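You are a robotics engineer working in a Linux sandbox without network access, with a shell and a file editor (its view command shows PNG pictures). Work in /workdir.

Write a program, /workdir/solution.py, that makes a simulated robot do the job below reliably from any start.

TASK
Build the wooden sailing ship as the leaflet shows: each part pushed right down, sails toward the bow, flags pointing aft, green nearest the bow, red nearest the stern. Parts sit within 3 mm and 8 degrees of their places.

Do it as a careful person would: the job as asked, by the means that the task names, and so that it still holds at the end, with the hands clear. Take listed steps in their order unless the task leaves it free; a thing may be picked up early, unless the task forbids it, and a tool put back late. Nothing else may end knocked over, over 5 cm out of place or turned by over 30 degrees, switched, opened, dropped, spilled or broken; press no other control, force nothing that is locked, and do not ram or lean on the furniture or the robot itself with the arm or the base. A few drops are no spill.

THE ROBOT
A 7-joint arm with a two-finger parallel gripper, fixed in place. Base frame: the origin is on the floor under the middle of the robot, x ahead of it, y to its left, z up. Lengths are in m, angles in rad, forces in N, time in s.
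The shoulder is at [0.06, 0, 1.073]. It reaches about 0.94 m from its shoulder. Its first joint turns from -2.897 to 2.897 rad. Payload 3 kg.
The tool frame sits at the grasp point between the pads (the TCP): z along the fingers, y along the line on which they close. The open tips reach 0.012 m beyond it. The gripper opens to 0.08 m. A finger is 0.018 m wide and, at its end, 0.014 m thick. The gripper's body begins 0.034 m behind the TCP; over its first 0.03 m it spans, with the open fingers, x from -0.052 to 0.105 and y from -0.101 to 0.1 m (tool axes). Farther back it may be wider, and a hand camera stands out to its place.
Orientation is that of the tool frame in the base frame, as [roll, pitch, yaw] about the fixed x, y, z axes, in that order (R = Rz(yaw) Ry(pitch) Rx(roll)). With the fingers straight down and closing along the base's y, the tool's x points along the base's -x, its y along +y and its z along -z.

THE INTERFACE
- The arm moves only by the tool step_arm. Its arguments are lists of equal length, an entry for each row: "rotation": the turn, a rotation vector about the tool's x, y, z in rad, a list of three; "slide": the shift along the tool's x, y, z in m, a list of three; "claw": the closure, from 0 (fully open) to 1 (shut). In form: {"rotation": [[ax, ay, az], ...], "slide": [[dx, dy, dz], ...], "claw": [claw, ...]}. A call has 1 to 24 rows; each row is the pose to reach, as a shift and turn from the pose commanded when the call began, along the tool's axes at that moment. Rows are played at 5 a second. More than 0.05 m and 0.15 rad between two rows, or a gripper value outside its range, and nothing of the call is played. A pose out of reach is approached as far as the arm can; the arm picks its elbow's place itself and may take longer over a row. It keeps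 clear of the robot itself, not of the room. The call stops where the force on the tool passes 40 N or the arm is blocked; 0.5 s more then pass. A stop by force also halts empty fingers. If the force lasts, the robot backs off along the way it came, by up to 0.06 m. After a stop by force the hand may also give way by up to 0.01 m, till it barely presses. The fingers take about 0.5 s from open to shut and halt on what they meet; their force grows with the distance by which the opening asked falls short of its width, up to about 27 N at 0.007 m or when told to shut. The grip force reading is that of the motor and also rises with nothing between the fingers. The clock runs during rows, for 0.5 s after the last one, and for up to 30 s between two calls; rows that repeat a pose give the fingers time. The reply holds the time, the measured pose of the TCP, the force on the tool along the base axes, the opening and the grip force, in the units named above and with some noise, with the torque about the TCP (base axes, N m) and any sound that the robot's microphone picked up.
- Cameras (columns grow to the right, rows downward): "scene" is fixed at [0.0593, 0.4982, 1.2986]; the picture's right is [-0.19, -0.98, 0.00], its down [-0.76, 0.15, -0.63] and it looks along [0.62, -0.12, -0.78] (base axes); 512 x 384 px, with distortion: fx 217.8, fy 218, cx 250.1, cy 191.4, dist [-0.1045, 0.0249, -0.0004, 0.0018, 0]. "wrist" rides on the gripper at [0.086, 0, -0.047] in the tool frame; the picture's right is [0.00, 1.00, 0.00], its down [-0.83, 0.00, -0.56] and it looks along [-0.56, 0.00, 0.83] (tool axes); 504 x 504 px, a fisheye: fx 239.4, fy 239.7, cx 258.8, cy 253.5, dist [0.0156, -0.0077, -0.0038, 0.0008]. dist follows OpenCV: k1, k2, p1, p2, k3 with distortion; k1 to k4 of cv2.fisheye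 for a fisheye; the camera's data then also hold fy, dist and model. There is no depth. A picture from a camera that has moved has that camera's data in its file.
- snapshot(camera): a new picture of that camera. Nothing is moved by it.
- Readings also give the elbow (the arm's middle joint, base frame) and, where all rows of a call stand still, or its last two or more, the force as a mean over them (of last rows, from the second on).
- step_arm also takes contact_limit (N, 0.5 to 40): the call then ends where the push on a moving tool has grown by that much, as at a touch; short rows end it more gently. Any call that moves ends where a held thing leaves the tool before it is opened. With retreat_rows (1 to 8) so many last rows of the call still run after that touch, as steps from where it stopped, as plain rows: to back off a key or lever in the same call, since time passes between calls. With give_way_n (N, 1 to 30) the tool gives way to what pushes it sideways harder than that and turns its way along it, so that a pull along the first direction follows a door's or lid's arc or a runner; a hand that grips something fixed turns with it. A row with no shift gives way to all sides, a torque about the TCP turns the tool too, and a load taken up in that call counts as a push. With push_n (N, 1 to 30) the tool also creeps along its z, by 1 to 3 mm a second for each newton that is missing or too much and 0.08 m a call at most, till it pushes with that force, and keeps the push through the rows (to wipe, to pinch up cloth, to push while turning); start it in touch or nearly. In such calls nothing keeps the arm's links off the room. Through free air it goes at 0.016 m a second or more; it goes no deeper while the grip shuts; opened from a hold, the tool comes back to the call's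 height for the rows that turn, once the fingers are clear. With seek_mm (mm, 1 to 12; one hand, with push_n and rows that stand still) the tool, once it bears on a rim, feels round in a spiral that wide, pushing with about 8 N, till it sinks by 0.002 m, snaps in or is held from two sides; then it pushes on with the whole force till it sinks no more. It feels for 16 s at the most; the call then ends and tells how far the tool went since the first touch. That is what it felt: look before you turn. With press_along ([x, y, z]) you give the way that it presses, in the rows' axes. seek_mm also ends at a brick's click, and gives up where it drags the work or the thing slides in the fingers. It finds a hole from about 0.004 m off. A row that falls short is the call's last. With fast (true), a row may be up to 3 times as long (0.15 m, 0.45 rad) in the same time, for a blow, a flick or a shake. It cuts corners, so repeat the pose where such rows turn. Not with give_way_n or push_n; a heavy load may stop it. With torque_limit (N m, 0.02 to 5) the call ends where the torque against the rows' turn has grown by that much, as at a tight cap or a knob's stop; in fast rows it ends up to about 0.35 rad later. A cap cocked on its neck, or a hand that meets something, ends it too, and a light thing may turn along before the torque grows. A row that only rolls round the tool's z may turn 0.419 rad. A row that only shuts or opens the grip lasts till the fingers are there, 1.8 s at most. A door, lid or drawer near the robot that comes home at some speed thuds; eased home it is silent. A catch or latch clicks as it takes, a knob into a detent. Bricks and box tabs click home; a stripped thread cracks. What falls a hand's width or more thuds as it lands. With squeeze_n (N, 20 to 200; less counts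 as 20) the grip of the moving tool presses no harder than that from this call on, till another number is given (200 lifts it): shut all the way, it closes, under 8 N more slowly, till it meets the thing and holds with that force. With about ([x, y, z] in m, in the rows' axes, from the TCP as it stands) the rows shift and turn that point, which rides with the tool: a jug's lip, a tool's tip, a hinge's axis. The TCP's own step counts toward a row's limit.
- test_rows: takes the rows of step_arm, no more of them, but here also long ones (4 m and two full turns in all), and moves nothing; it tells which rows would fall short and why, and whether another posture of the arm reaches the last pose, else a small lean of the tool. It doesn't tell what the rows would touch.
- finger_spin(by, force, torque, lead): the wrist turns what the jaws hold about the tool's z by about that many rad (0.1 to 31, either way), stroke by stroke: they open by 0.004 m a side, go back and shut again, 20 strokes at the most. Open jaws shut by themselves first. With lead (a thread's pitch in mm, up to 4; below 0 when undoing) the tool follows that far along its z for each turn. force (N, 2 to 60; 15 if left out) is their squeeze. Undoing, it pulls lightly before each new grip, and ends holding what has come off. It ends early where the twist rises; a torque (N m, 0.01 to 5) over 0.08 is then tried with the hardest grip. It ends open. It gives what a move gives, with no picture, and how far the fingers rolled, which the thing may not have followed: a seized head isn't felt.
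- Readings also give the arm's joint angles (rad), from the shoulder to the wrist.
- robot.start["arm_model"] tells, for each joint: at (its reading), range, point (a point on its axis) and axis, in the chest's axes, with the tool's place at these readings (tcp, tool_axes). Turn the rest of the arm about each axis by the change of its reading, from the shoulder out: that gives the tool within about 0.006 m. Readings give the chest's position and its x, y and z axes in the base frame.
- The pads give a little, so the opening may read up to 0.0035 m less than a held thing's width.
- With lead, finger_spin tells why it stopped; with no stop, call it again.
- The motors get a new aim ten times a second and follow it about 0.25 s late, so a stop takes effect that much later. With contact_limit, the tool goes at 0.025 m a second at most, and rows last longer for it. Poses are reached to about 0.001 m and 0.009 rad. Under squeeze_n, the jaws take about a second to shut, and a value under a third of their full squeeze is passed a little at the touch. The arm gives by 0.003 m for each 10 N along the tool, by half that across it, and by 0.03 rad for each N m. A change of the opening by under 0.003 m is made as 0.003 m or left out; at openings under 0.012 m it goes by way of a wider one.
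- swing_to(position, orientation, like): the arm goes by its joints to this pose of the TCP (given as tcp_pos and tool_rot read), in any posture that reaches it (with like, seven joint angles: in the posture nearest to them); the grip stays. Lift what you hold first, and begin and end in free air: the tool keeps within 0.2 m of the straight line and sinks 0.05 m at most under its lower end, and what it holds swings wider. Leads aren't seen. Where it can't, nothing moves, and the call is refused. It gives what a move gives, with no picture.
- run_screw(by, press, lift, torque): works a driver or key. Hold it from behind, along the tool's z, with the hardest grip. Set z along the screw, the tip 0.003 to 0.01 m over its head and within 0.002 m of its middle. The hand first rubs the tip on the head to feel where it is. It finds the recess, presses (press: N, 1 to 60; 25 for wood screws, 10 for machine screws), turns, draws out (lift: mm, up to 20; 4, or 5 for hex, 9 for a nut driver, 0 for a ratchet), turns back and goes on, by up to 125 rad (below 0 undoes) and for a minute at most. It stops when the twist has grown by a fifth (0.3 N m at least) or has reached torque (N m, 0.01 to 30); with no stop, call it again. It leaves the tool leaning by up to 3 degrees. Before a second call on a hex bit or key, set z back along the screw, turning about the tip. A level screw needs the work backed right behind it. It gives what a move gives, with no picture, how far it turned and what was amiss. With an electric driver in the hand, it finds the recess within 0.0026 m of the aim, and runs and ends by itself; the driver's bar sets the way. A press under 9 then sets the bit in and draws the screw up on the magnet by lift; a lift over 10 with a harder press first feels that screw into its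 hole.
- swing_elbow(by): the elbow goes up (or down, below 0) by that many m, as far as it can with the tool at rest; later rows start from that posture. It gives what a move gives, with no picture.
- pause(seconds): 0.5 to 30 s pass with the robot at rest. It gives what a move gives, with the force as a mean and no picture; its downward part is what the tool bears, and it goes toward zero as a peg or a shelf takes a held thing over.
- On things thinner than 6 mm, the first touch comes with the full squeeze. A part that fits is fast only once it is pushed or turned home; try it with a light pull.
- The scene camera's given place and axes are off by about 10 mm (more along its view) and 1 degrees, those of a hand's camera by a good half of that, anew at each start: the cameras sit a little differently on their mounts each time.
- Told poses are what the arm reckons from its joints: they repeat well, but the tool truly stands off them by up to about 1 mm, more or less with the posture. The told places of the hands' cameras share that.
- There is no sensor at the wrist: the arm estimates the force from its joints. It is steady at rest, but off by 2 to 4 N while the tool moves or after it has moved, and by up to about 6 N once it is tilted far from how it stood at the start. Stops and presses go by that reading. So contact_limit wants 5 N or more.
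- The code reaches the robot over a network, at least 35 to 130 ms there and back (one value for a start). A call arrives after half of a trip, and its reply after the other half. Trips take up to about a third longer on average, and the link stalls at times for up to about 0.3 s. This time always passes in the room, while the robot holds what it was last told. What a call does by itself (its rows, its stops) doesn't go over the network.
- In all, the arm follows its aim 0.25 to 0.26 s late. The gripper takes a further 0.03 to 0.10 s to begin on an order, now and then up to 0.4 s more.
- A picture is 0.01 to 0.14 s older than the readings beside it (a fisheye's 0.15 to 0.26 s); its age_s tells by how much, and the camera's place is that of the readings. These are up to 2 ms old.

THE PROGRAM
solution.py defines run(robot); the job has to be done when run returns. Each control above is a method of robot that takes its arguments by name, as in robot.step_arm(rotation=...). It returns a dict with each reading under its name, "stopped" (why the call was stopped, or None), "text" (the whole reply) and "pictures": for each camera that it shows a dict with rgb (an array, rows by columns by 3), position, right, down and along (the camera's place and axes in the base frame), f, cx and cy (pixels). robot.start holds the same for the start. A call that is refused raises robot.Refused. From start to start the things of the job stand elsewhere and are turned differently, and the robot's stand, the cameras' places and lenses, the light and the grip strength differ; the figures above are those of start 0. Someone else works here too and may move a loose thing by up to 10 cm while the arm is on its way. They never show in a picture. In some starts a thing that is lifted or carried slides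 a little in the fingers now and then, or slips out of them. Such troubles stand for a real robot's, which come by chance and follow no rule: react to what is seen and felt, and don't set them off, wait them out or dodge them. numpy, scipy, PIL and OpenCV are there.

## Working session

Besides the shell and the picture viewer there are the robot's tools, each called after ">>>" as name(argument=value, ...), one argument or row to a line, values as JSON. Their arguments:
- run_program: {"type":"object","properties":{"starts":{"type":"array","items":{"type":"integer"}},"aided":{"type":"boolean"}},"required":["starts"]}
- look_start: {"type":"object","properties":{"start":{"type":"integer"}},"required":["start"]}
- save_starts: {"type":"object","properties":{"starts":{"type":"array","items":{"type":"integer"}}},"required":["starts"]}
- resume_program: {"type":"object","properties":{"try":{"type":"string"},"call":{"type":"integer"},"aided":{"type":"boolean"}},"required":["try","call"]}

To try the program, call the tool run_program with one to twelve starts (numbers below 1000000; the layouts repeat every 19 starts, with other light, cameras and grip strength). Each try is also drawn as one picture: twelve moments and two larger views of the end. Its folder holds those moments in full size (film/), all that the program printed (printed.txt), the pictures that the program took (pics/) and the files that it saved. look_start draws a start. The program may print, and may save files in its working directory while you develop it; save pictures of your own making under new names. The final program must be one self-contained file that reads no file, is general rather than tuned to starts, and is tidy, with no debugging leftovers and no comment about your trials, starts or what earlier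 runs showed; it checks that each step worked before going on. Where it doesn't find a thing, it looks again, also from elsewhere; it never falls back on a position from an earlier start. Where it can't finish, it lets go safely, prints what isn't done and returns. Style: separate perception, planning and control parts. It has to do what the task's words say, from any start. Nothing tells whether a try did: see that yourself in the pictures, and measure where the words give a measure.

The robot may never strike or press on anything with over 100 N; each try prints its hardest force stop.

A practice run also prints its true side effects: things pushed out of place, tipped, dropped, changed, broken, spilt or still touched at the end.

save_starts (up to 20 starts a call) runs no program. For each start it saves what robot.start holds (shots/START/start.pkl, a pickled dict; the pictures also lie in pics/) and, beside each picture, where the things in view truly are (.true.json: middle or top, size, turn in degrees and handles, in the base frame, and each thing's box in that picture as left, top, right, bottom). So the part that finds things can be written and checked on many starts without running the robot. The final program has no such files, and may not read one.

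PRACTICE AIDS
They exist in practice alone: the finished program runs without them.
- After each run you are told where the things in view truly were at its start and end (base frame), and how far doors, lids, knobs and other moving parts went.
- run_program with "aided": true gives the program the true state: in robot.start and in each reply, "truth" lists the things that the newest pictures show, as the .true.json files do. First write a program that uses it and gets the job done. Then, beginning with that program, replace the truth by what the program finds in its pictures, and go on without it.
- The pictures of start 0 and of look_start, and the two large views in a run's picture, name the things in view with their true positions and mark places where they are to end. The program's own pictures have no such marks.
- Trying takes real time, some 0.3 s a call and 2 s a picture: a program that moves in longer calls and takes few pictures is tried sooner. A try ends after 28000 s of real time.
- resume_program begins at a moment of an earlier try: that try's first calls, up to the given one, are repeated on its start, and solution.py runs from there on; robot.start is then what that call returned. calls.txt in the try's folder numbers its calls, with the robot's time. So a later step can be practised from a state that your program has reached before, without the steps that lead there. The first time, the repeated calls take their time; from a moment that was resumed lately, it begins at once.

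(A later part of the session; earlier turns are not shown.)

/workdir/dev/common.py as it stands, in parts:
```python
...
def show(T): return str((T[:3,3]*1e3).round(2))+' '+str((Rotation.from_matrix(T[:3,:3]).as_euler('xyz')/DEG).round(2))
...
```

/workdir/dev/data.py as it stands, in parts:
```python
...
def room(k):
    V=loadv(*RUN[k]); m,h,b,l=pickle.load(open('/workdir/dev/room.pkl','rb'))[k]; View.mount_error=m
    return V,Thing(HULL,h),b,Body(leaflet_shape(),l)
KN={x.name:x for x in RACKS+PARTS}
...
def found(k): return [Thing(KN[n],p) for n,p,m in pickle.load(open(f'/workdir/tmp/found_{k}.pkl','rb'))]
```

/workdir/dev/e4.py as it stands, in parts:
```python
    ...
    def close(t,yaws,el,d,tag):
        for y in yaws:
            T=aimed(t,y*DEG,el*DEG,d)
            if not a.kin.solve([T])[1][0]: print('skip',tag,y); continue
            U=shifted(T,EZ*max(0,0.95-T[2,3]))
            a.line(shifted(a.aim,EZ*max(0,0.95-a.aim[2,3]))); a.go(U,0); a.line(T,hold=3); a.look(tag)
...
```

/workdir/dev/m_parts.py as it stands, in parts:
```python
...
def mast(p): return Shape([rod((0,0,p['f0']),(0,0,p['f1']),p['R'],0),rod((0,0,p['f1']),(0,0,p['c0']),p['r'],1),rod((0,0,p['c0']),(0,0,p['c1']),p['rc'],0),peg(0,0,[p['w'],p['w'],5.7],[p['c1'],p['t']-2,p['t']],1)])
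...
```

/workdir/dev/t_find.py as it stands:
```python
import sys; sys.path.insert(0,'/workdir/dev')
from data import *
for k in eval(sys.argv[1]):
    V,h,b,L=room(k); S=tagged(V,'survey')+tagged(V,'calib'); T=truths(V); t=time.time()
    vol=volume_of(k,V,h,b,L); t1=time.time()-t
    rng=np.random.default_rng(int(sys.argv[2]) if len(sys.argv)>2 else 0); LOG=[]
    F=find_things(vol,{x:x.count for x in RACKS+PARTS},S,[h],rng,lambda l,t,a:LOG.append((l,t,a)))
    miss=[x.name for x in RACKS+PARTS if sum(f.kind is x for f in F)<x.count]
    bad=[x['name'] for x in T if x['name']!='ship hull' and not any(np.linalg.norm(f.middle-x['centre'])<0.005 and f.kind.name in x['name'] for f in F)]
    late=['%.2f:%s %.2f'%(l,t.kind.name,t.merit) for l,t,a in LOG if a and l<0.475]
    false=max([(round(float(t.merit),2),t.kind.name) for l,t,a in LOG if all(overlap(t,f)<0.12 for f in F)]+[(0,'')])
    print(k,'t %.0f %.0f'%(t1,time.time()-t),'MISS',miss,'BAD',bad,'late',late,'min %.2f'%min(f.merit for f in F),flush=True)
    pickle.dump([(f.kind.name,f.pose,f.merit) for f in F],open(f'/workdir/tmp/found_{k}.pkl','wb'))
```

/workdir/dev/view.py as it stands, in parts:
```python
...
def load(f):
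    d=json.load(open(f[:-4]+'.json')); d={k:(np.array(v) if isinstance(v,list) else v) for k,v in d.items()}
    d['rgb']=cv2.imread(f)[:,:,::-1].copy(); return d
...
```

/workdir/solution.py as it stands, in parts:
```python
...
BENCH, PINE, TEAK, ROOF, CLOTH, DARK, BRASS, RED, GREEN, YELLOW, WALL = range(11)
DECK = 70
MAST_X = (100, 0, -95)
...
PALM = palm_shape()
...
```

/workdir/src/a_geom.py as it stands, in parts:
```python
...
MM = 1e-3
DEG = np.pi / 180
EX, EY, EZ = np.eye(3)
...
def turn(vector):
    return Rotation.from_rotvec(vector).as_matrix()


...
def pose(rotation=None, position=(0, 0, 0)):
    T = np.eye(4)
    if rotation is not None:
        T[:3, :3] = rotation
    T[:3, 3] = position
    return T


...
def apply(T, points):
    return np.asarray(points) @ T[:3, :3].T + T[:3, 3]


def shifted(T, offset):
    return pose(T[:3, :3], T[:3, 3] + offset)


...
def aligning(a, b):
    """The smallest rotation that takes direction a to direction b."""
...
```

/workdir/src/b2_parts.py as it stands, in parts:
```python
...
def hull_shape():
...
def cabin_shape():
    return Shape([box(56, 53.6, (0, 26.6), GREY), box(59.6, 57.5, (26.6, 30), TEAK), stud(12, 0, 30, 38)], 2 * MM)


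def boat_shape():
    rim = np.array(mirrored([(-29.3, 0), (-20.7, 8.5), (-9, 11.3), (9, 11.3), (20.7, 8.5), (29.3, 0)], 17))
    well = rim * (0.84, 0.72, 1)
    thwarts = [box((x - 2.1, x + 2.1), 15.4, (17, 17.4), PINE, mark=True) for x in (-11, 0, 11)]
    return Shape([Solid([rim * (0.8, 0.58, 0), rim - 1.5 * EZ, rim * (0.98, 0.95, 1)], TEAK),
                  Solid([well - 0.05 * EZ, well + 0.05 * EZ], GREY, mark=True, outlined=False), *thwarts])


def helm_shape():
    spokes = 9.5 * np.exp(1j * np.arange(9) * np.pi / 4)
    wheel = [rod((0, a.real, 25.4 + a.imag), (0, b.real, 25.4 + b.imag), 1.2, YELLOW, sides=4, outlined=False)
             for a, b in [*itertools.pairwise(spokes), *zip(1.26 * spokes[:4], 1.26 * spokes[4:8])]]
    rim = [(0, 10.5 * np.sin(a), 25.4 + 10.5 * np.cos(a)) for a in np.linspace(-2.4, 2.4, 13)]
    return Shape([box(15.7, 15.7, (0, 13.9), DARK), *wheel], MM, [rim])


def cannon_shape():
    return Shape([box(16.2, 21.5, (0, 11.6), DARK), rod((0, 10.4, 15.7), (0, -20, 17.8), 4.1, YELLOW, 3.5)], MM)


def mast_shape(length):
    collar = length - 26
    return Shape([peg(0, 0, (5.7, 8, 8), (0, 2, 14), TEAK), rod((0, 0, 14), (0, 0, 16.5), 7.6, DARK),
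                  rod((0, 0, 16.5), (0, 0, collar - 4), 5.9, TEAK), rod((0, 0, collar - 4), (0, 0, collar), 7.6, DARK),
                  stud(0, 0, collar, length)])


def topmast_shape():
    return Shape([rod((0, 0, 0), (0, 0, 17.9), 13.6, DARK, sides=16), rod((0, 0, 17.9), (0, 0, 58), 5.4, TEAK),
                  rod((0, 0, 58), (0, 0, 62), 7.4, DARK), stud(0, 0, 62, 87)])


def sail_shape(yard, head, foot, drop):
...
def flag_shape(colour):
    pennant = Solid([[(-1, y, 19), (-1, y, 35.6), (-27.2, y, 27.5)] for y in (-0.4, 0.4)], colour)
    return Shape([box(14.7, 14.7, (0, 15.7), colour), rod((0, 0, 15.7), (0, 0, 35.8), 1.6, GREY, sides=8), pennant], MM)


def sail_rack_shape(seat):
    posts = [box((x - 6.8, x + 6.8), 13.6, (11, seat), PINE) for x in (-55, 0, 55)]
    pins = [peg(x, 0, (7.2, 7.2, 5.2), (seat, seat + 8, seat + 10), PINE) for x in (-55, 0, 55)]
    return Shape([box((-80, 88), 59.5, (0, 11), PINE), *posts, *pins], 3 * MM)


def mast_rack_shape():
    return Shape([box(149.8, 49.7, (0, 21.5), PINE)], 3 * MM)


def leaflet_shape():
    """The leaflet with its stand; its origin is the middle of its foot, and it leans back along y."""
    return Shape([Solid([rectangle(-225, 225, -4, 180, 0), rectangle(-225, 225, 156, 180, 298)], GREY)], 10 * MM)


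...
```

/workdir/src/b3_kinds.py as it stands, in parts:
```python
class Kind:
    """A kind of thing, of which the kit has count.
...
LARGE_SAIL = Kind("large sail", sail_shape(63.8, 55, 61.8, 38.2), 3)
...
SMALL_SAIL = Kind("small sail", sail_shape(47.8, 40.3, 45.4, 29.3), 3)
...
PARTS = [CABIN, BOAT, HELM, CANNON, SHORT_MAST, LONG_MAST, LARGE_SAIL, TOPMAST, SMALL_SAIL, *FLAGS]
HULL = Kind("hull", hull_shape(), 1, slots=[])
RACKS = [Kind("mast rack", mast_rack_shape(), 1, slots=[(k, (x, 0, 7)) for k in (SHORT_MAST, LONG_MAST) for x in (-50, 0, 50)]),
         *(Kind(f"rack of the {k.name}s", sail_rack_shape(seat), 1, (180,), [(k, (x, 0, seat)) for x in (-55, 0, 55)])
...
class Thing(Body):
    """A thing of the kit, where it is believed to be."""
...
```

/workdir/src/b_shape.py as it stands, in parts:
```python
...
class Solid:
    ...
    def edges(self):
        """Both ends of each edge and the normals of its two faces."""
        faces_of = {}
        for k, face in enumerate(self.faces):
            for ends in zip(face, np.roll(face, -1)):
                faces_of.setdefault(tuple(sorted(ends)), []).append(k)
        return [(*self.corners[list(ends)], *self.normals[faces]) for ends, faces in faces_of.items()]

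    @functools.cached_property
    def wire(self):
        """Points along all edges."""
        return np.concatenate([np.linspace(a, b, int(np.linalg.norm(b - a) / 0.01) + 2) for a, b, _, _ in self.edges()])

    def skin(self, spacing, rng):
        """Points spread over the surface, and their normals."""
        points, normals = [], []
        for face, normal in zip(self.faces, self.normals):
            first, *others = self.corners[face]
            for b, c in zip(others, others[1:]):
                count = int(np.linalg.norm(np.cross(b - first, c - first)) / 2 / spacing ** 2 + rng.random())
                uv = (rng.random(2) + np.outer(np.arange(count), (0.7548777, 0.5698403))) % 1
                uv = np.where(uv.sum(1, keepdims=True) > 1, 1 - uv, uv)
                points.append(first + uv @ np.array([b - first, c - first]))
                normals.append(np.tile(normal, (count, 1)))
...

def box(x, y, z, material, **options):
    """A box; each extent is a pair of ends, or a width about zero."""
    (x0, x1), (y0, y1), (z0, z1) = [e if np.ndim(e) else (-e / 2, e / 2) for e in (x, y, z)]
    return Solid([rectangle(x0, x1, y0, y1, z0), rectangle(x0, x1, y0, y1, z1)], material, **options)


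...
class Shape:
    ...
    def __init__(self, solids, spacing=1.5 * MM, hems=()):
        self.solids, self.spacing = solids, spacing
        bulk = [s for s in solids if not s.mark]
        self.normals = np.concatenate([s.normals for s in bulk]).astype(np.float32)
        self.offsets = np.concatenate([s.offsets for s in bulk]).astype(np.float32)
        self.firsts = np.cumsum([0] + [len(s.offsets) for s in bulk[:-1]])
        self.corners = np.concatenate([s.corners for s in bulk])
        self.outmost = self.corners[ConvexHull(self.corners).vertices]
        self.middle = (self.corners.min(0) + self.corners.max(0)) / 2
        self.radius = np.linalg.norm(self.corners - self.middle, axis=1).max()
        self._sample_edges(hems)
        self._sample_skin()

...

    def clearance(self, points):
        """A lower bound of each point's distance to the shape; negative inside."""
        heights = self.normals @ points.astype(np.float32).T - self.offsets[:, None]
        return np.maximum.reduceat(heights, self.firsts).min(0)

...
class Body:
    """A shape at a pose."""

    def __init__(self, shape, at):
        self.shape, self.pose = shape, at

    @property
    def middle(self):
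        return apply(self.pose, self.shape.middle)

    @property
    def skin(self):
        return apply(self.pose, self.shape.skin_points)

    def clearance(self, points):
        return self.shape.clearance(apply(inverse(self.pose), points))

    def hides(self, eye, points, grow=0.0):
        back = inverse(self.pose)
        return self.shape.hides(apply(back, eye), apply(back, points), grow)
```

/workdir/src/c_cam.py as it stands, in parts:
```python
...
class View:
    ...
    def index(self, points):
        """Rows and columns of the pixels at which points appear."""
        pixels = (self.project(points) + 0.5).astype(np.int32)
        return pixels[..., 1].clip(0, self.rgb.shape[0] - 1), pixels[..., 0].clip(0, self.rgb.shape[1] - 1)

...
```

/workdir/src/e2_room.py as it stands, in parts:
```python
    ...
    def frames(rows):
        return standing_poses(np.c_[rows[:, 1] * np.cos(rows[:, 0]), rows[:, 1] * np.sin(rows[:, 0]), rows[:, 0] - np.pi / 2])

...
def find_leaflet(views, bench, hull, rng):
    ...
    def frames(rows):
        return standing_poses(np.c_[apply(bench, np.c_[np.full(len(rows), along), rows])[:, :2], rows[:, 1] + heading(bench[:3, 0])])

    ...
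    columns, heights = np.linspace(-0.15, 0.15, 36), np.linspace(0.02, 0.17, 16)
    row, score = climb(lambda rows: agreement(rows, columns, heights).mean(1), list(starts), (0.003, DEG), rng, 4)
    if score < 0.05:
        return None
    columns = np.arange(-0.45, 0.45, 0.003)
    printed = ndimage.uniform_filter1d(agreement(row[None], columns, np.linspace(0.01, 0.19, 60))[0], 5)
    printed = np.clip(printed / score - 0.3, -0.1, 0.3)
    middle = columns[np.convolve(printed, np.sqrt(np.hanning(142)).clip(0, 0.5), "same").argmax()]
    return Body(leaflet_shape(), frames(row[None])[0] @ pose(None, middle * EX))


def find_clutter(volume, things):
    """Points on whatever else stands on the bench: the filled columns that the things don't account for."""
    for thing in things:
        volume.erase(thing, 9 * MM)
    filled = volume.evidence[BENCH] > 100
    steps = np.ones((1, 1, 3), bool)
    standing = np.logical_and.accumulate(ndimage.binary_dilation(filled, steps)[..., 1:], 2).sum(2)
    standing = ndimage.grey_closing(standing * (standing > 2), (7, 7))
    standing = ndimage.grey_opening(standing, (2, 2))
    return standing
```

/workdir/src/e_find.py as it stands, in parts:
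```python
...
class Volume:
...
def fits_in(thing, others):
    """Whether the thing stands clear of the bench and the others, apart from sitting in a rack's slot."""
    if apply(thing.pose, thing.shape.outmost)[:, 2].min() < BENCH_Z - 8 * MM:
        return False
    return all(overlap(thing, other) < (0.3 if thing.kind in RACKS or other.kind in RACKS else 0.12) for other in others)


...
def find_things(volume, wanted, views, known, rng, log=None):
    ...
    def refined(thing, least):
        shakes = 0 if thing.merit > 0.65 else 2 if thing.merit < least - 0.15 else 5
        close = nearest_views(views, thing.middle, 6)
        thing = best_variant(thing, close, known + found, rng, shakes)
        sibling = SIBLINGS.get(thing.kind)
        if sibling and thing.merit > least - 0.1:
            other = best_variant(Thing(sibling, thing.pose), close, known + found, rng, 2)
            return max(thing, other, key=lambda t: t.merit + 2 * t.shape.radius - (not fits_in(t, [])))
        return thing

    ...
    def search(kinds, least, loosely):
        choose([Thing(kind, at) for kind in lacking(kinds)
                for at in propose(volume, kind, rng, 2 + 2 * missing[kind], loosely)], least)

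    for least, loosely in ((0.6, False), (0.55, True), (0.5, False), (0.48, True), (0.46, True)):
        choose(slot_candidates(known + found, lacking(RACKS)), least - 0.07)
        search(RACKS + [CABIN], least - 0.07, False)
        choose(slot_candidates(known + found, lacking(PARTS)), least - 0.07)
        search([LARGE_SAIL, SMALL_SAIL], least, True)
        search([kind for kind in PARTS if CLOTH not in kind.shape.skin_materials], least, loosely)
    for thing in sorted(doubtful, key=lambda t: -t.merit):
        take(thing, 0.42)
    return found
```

View /workdir/tmp/a.png

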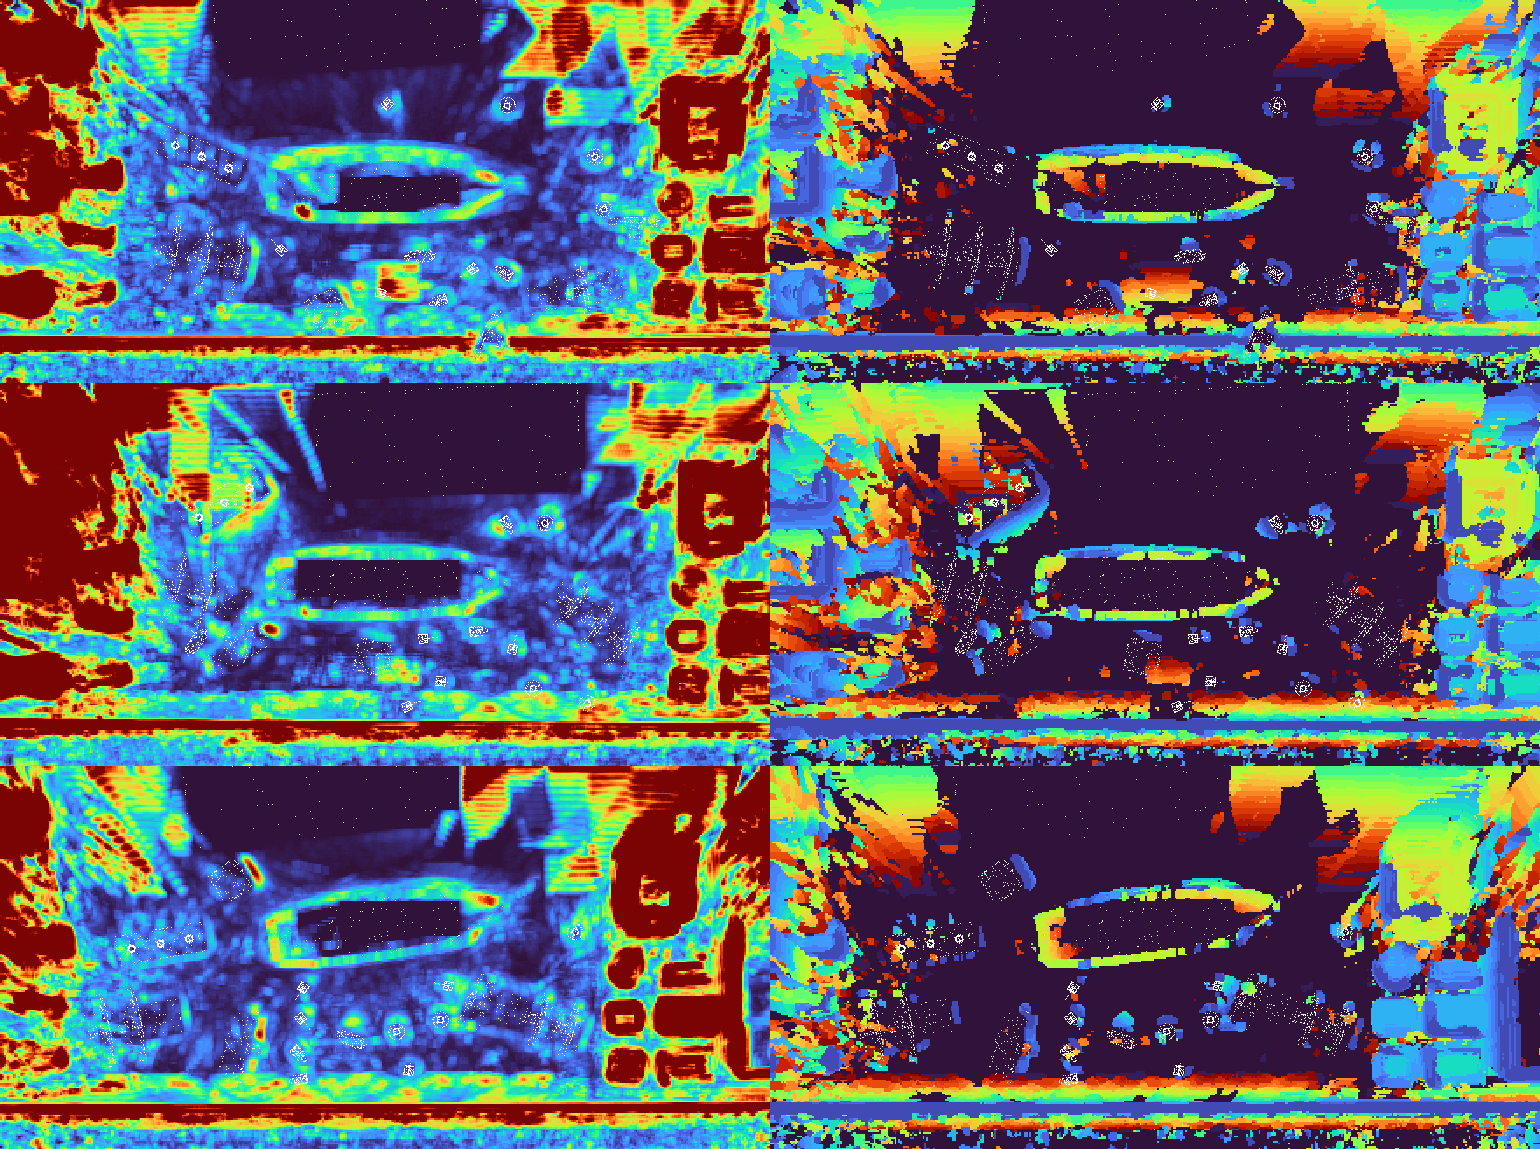

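```bash
cd /workdir && python - <<'E'
p='src/e2_room.py'; s=open(p).read()
a=s.index('def find_clutter')
s=s[:a]+'''def find_clutter(volume, things):
    """Points on whatever else stands on the bench. Gaps in it count as filled, as pale things hardly show."""
    accounted = np.zeros(volume.counts[:2], np.uint8)
    for thing in things:
        cv2.fillConvexPoly(accounted, cv2.convexHull(apply(volume.unframe @ thing.pose, thing.shape.outmost)[:, 1::-1].astype(np.int32)), 1)
    filled = ndimage.binary_dilation(volume.evidence[BENCH] > 100, np.ones((1, 1, 3), bool))
    heights = np.logical_and.accumulate(filled[..., 1:], 2).sum(2) * ~ndimage.binary_dilation(accounted, iterations=5)
    heights = ndimage.grey_opening(heights * (heights > 4), (3, 3))
    heights = np.maximum(heights, ndimage.grey_closing(heights, (31, 31)) * (accounted == 0))
    heights = ndimage.maximum_filter(heights + 2 * (heights > 0), 2)[::2, ::2, None] // 2
    layers = np.arange(1, heights.max() + 1)
    return apply(volume.frame, 2 * (np.argwhere((layers <= heights) & (layers >= ndimage.minimum_filter(heights, 3))) + EZ))
'''
s=s.replace("return Body(leaflet_shape(), frames(row[None])[0] @ pose(None, middle * EX))","return Thing(LEAFLET, frames(row[None])[0] @ pose(None, middle * EX))")
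open(p,'w').write(s)
p='src/b3_kinds.py'; s=open(p).read()
s=s.replace('''HULL = Kind("hull", hull_shape(), 1, slots=[])
''','''SAILS = [LARGE_SAIL, SMALL_SAIL]
HULL = Kind("hull", hull_shape(), 1, slots=[])
LEAFLET = Kind("leaflet", leaflet_shape(), 1, slots=[])
''')
open(p,'w').write(s)
p='src/e_find.py'; s=open(p).read()
s=s.replace('''    """Whether the thing stands clear of the bench and the others, apart from sitting in a rack's slot."""
    if apply(thing.pose, thing.shape.outmost)[:, 2].min() < BENCH_Z - 8 * MM:
        return False
''','''    """Whether the thing rests on something and sinks into nothing, apart from a rack's slot."""
    height = thing.lowest - BENCH_Z
    if height < -8 * MM:
        return False
    if height > 10 * MM and thing.kind not in SAILS:
        if all(other.kind is LEAFLET or other.clearance(thing.skin[:300]).min() > 6 * MM for other in others):
            return False
''')
s=s.replace("t.merit + 2 * t.shape.radius - (not fits_in(t, []))","t.merit + 2 * t.shape.radius - (not fits_in(t, known + found))")
s=s.replace("search([LARGE_SAIL, SMALL_SAIL], least, True)","search(SAILS, least, True)").replace("[kind for kind in PARTS if CLOTH not in kind.shape.skin_materials]","[kind for kind in PARTS if kind not in SAILS]")
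open(p,'w').write(s)
p='src/b_shape.py'; s=open(p).read()
s=s.replace('''    @property
    def skin(self):
        return apply(self.pose, self.shape.skin_points)
''','''    @property
    def skin(self):
        return apply(self.pose, self.shape.skin_points)

    @property
    def lowest(self):
        return apply(self.pose, self.shape.outmost)[:, 2].min()
''')
open(p,'w').write(s)
p='dev/data.py'; s=open(p).read()
s=s.replace("Body(leaflet_shape(),l)","Thing(LEAFLET,l)")
open(p,'w').write(s)
p='dev/t_find.py'; s=open(p).read()
s=s.replace("S,[h],rng","S,[h,L],rng")
s+="    pickle.dump(find_clutter(vol,F+[h,L]),open(f'/workdir/tmp/clutter_{k}.pkl','wb'))\n"
open(p,'w').write(s)
E
(bash dev/both.sh dev/t_find.py > tmp/find.log 2>&1 &) ; python - <<'E'
import pickle,numpy as np
np.set_printoptions(precision=3,suppress=True)
s=pickle.load(open('/workdir/runs/011_start19/views.pkl','rb'))['start']
print({k:v for k,v in s.items() if k not in('pictures','truth','text')})
E
```

```text
{'stopped': None, 'time_s': 0.0, 'tcp_pos': [0.4888, 0.0399, 1.075], 'tool_rot': [-3.141, 0.0, 3.14], 'force': [0.0, 0.0, 0.0], 'moment': [0.0, 0.0, 0.0], 'gripper_width': 0.0799, 'gripper_force': 0.0, 'joint angles': [0.082, -0.356, 0.01, 2.438, 0.005, 1.059, 0.091], 'elbow': [0.0269, -0.0019, 1.398], 'chest position': [-0.0001, 0.0002, 1.0728], 'chest axes': [[1.0, 0.0, 0.0], [0.0, 1.0, 0.0], [0.0, 0.0, 1.0]], 'arm_model': {'at': [0.08221, -0.35535, 0.00977, 2.43788, 0.00471, 1.05959, 0.09041], 'range': [[-2.86234, 2.86234], [-1.72788, 1.72788], [-2.86234, 2.86234], [0.10472, 3.03687], [-2.86234, 2.86234], [-0.57596, 3.12414], [-3.64774, 2.07694]], 'point': [[0.06, 0.0, 0.0], [0.06, 0.0, 0.0], [-0.0495, -0.009, 0.2963], [0.0275, -0.0019, 0.325], [0.4011, 0.032, 0.2088], [0.4011, 0.032, 0.2088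], [0.4887, 0.0399, 0.1018]], 'axis': [[0.0, 0.0, 1.0], [-0.0822, 0.9966, 0.0], [-0.3467, -0.0286, 0.9376], [-0.0913, 0.9958, -0.0034], [0.8684, 0.0779, -0.4897], [-0.089, 0.996, 0.0007], [-0.0006, 0.0007, -1.0]], 'slides': [False, False, False, False, False, False, False], 'tcp': [0.4887, 0.04, 0.0018], 'tool_axes': [[-1.0, 0.0013, 0.0006], [0.0013, 1.0, 0.0007], [-0.0006, 0.0007, -1.0]]}}
```

```bash
cd /workdir && cat tmp/find.log && python - <<'E'
p='src/b_shape.py'; s=open(p).read()
s=s.replace('''    def clearance(self, points):
        """A lower bound''','''    @functools.cached_property
    def rough(self):
        """Corners, edges and skin, thinned out to points about 3 mm apart."""
        points = np.concatenate([self.corners, self.edge_points, self.skin_points])
        return points[np.unique(np.round(points / (3 * MM)), axis=0, return_index=True)[1]]

    def clearance(self, points):
        """A lower bound''',1)
s=s.replace('''        self.middle = (self.corners.min(0) + self.corners.max(0)) / 2
''','''        self.middle, self.size = (self.corners.min(0) + self.corners.max(0)) / 2, np.ptp(self.corners, axis=0)
        self.centre = None
''').replace("        self.centre = None\n","")
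s=s.replace('''def box(x, y, z, material, **options):
    """A box; each extent is a pair of ends, or a width about zero."""
    (x0, x1), (y0, y1), (z0, z1) = [e if np.ndim(e) else (-e / 2, e / 2) for e in (x, y, z)]
''','''def extents(*given):
    """Pairs of ends, from pairs of ends or widths about zero."""
    return np.array([e if np.ndim(e) else (-e / 2, e / 2) for e in given], float)


def box(x, y, z, material, **options):
    (x0, x1), (y0, y1), (z0, z1) = extents(x, y, z)
''')
open(p,'w').write(s)
E
cat > src/b3_kinds.py <<'E'


class Kind:
    """A kind of thing, of which the kit has count.

    alike: turns about its z, in degrees, after which it looks much the same.
    pinches: boxes whose faces the pads can hold, each with the axes along which they may close.
    slots: for what stays on the bench, the kinds that it holds and their places in mm.
    """

    def __init__(self, name, shape, count, alike=(), pinches=(), slots=None):
        self.name, self.shape, self.count, self.alike, self.pinches, self.slots = name, shape, count, alike, pinches, slots
        self.centre = np.average(shape.skin_points, 0, np.where(shape.skin_materials == CLOTH, 0.15, 1))
        self.rests = self.resting_poses() if slots is None else [(np.eye(4), 1.0)]

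    def resting_poses(self):
        """The poses in which it stays on a level top at z = 0, each with the tilt that would topple it."""
        rests = []
        for *outward, offset in ConvexHull(self.shape.corners).equations:
            if all(T[2, :3] @ outward > -0.998 for T, _ in rests):
                T = pose(aligning(outward, -EZ), -offset * EZ)
                corners, (x, y, height) = apply(T, self.shape.corners), apply(T, self.centre)
                support = ConvexHull(corners[corners[:, 2] < 0.3 * MM, :2], qhull_options="QJ")
                margin = -(support.equations @ (x, y, 1)).max()
                if margin > 0:
                    rests.append((shifted(T, (-x, -y, 0)), np.arctan2(margin, height)))
        return rests


QUARTERS, ROUND = (90, 180, 270), (-30, 30)
HUB = [((-16.9, 7.9), 17.8, (0, 12), "y")]
CABIN = Kind("cabin", cabin_shape(), 1, QUARTERS, [(59.6, 57.5, (19, 30), "xy"), (56, 53.6, (0, 30), "z")])
BOAT = Kind("lifeboat", boat_shape(), 1, (), [(18, 22.6, (8, 17), "y")])
HELM = Kind("helm", helm_shape(), 1, (90,), [(15.7, 15.7, (0, 13.9), "xy")])
CANNON = Kind("cannon", cannon_shape(), 2, (180,), [(16.2, 21.5, (0, 11.6), "xy")])
SHORT_MAST = Kind("short mast", mast_shape(112), 2, ROUND, [(8, 8, (86, 110), "xy")])
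LONG_MAST = Kind("long mast", mast_shape(132), 1, ROUND, [(8, 8, (106, 130), "xy")])
LARGE_SAIL = Kind("large sail", sail_shape(63.8, 55, 61.8, 38.2), 3, (), HUB)
TOPMAST = Kind("topmast", topmast_shape(), 3, ROUND, [(8, 8, (62, 85), "xy")])
SMALL_SAIL = Kind("small sail", sail_shape(47.8, 40.3, 45.4, 29.3), 3, (), HUB)
FLAGS = [Kind(f"{name} flag", flag_shape(colour), 1, QUARTERS, [(14.7, 14.7, (0, 15.7), "xy")])
         for name, colour in (("green", GREEN), ("yellow", YELLOW), ("red", RED))]
PARTS = [CABIN, BOAT, HELM, CANNON, SHORT_MAST, LONG_MAST, LARGE_SAIL, TOPMAST, SMALL_SAIL, *FLAGS]
SAILS = [LARGE_SAIL, SMALL_SAIL]
HULL = Kind("hull", hull_shape(), 1, slots=[])
LEAFLET = Kind("leaflet", leaflet_shape(), 1, slots=[])
RACKS = [Kind("mast rack", mast_rack_shape(), 1, slots=[(k, (x, 0, 7)) for k in (SHORT_MAST, LONG_MAST) for x in (-50, 0, 50)]),
         *(Kind(f"rack of the {k.name}s", sail_rack_shape(seat), 1, (180,), slots=[(k, (x, 0, seat)) for x in (-55, 0, 55)])
           for k, seat in ((LARGE_SAIL, 58.9), (SMALL_SAIL, 48.9)))]
SIBLINGS = {a: b for pair in ((SHORT_MAST, LONG_MAST), SAILS, RACKS[1:]) for a, b in itertools.permutations(pair)}


class Thing(Body):
    """A thing of the kit, where it is believed to be."""

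    def __init__(self, kind, at):
        super().__init__(kind.shape, at)
        self.kind, self.merit = kind, 0.0


class Seat:
    """A part's place on the hull or on the part in another seat (mm), and the turns (degrees) in which it may sit there.

    depth is the way that it slides from the first touch until it is right down.
    """

    def __init__(self, kind, where, place, turns, depth, base=None):
        self.kind, self.name, self.depth, self.base = kind, f"{kind.name} {where}".strip(), depth * MM, base
        self.place = np.multiply(place, MM) + (base.place if base else 0)
        self.poses = [pose(turn(EZ * angle * DEG), self.place) for angle in turns]


def leaflet_steps():
    """The seats in the order of the leaflet's steps; within a step the order is free."""
    any_turn, stations = (0, *QUARTERS), ("at the bow", "in the middle", "at the stern")
    cabin = Seat(CABIN, "", (-154, 0, DECK), (0,), 8)
    masts = [Seat(kind, where, (x, 0, DECK - 14), any_turn, 14)
             for kind, where, x in zip((SHORT_MAST, LONG_MAST, SHORT_MAST), stations, MAST_X)]
    collars = [mast.kind.shape.size[2] / MM - 26 for mast in masts]
    topmasts = [Seat(TOPMAST, where, (0, 0, z + 12), any_turn, 14, mast) for where, z, mast in zip(stations, collars, masts)]
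    return [[cabin],
            [Seat(BOAT, "", (-48, 0, DECK), (0, 180), 8), Seat(HELM, "", (12, 0, 30), (0, 180), 8, cabin)],
            [Seat(CANNON, "to starboard", (52, -24, DECK), (0,), 8), Seat(CANNON, "to port", (52, 24, DECK), (180,), 8)],
            masts,
            [Seat(LARGE_SAIL, where, (0, 0, z), (0,), 26, mast) for where, z, mast in zip(stations, collars, masts)],
            topmasts,
            [Seat(SMALL_SAIL, where, (0, 0, 62), (0,), 25, topmast) for where, topmast in zip(stations, topmasts)],
            [Seat(flag, "", (0, 0, 74), (0,), 13, topmast) for flag, topmast in zip(FLAGS, topmasts)]]
E
cat > tmp/m.py <<'E'
import sys; sys.path.insert(0,'/workdir/dev')
from common import *
for k in PARTS[:10]:
    print(k.name,len(k.shape.rough),(k.centre*1e3).round(1),[(tuple((T[2,:3]).round(2).tolist()),int(m/DEG)) for T,m in k.rests][:9],len(k.rests))
print(len(HULL.shape.rough),len(LEAFLET.shape.rough),len(PALM.rough))
E
OMP_NUM_THREADS=1 python tmp/m.py
```

```text
cabin 1534 [ 0.2  0.1 16.2] [((0.0, 1.0, 0.07), 26), ((1.0, 0.0, 0.07), 26), ((-1.0, 0.0, 0.07), 26), ((-0.0, -1.0, 0.07), 27), ((0.0, 0.0, 1.0), 58), ((0.2, 0.0, -0.98), 25)] 6
lifeboat 443 [ 0.1 -0.  10. ] [((-0.0, 0.96, 0.29), 39), ((0.0, 0.0, 1.0), 33), ((-0.0, -0.96, 0.29), 39), ((-0.0, -0.0, -1.0), 57)] 4
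helm 248 [-0.   0.  14.6] [((-0.0, 0.99, 0.17), 23), ((-0.0, -0.99, 0.17), 23), ((0.53, 0.85, 0.0), 8), ((0.96, 0.0, -0.27), 20), ((0.53, -0.85, 0.0), 8), ((-0.53, 0.85, 0.0), 8), ((-0.53, -0.85, 0.0), 8), ((-0.96, 0.0, -0.27), 20), ((0.0, 0.0, 1.0), 28)] 10
cannon 297 [ 0.  -1.5  9.5] [((-0.0, 0.83, 0.55), 12), ((0.85, 0.0, -0.53), 8), ((-0.85, 0.0, -0.53), 8), ((-0.0, -1.0, -0.01), 32), ((0.0, 0.0, 1.0), 40), ((1.0, 0.0, 0.0), 14), ((-1.0, 0.0, 0.0), 14)] 7
short mast 537 [-0.  0. 55.] [((0.97, 0.26, 0.0), 14), ((0.97, -0.26, 0.0), 15), ((0.26, 0.97, 0.0), 14), ((0.71, 0.71, 0.0), 14), ((-0.26, 0.97, 0.0), 14), ((0.26, -0.97, 0.0), 14), ((0.71, -0.71, 0.0), 14), ((-0.97, -0.26, 0.0), 14), ((-0.71, 0.71, 0.0), 14)] 14
long mast 635 [-0.  -0.  65.1] [((0.71, -0.71, 0.0), 14), ((0.26, -0.97, 0.0), 14), ((0.26, 0.97, 0.0), 14), ((0.71, 0.71, 0.0), 14), ((0.97, -0.26, 0.0), 14), ((0.97, 0.26, 0.0), 15), ((-0.26, 0.97, 0.0), 14), ((-0.71, 0.71, 0.0), 14), ((-0.71, -0.71, 0.0), 14)] 14
large sail 1211 [ 7.2 -0.   1.5] [((0.91, -0.41, 0.0), 2), ((0.91, 0.41, 0.0), 2), ((-0.07, -1.0, 0.07), 0), ((-0.07, 1.0, 0.07), 0), ((0.74, 0.0, 0.68), 39), ((-0.95, 0.0, -0.32), 28), ((1.0, 0.0, 0.0), 3), ((-0.0, -0.0, -1.0), 3), ((-0.47, 0.0, -0.88), 5)] 9
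topmast 634 [ 0.   0.  30.7] [((0.83, 0.55, -0.12), 8), ((-0.83, -0.55, -0.12), 9), ((-0.19, -0.97, -0.13), 6), ((-0.55, -0.83, -0.12), 8), ((-0.83, 0.55, -0.12), 8), ((0.19, -0.97, -0.13), 6), ((0.55, -0.83, -0.12), 8), ((-0.06, -0.99, -0.14), 0), ((0.06, -0.99, -0.14), 0)] 26
small sail 863 [5.5 0.1 3.5] [((0.79, 0.55, 0.26), 0), ((0.84, -0.54, 0.0), 6), ((0.84, 0.54, 0.0), 6), ((0.79, -0.55, 0.26), 1), ((0.64, 0.0, 0.77), 41), ((-0.92, 0.0, -0.38), 9), ((1.0, 0.0, 0.0), 8), ((-0.0, -0.0, -1.0), 15), ((-0.47, 0.0, -0.88), 11)] 9
green flag 177 [-2.3  0.  14.2] [((-0.0, -0.96, -0.27), 3), ((-0.0, 0.96, -0.27), 3), ((0.31, 0.0, -0.95), 2), ((-0.96, 0.0, -0.27), 6), ((0.0, 0.0, 1.0), 19), ((-0.0, -1.0, 0.0), 11), ((-1.0, 0.0, 0.0), 9), ((0.81, 0.0, 0.59), 23), ((0.0, 1.0, 0.0), 11)] 9
10652 4690 1550
```

```bash
cd /workdir && sleep 200; cat tmp/find.log; cat > tmp/m.py <<'E'
import sys; sys.path.insert(0,'/workdir/dev')
from data import *
for k in range(19):
    F=found(k)
    print(k,['%s a%d r%d z%.1f'%(f.kind.name[0],np.degrees(np.arctan2(-f.pose[2,0],f.pose[2,2])),np.degrees(np.arcsin(f.pose[2,1])),(f.lowest-.74)*1e3) for f in F if f.kind in PARTS and f.pose[2,2]<0.99])
E
OMP_NUM_THREADS=1 python tmp/m.py
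```

```text
0 t 0 22 MISS [] BAD [] late [] min 0.56
2 t 0 24 MISS [] BAD [] late [] min 0.56
4 t 0 20 MISS [] BAD [] late [] min 0.63
6 t 0 24 MISS [] BAD [] late [] min 0.51
8 t 0 21 MISS ['cannon'] BAD ['model cannon'] late [] min 0.69
10 t 0 19 MISS [] BAD [] late [] min 0.62
12 t 0 31 MISS [] BAD [] late [] min 0.52
14 t 0 30 MISS [] BAD [] late [] min 0.62
16 t 0 51 MISS [] BAD [] late ['0.43:rack of the small sails 0.44', '0.43:small sail 0.60', '0.42:lifeboat 0.47'] min 0.44
18 t 0 33 MISS [] BAD [] late [] min 0.60
1 t 0 28 MISS [] BAD [] late ['0.43:rack of the large sails 0.54'] min 0.54
3 t 0 22 MISS [] BAD [] late [] min 0.57
5 t 0 19 MISS [] BAD [] late [] min 0.60
7 t 0 25 MISS [] BAD [] late [] min 0.53
9 t 0 22 MISS [] BAD [] late ['0.41:rack of the large sails 0.63'] min 0.55
11 t 0 26 MISS [] BAD [] late [] min 0.54
13 t 0 33 MISS [] BAD [] late [] min 0.55
15 t 0 34 MISS [] BAD [] late [] min 0.59
17 t 0 27 MISS [] BAD [] late [] min 0.58
0 ['s a-20 r0 z3.1']
1 ['s a-43 r0 z0.5', 'l a-165 r8 z0.2']
2 ['s a-179 r0 z-0.5', 's a178 r0 z-0.7']
3 ['s a-42 r0 z0.5', 's a-43 r0 z0.7', 'l a-43 r5 z4.1', 'l a-50 r0 z0.3']
4 ['s a-42 r0 z0.5']
5 ['s a-90 r32 z-0.3', 's a-43 r0 z0.5']
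6 ['l a-51 r0 z-0.0']
7 ['s a-27 r0 z2.4', 's a-90 r-32 z0.2', 'l a-51 r0 z0.0']
8 ['s a-43 r0 z0.2']
9 ['s a-26 r0 z2.9', 's a-43 r0 z0.6', 's a-42 r0 z0.4', 'l a-51 r0 z0.6', 'l a-90 r0 z0.4']
10 ['s a-43 r0 z-0.5', 's a-43 r0 z-0.1', 'l a-37 r0 z3.7', 'l a-57 r5 z0.1']
11 ['l a-38 r0 z4.1', 's a-43 r0 z0.2', 's a-43 r0 z0.6']
12 ['l a179 r0 z-0.3', 's a-43 r0 z0.5', 's a-42 r0 z0.9']
13 ['s a-40 r-1 z-0.1', 's a-43 r0 z0.1']
14 ['l a-51 r0 z0.4', 's a-27 r0 z2.7']
15 ['s a-179 r0 z-0.9', 'l a-179 r0 z-1.0', 's a-42 r0 z0.1']
16 ['s a-90 r0 z-0.3', 'l a-51 r0 z0.1']
17 ['s a-178 r0 z-0.6', 's a-43 r0 z0.7', 'l a-51 r0 z0.0']
18 ['s a-42 r0 z0.5', 'l a-37 r0 z3.9']
```

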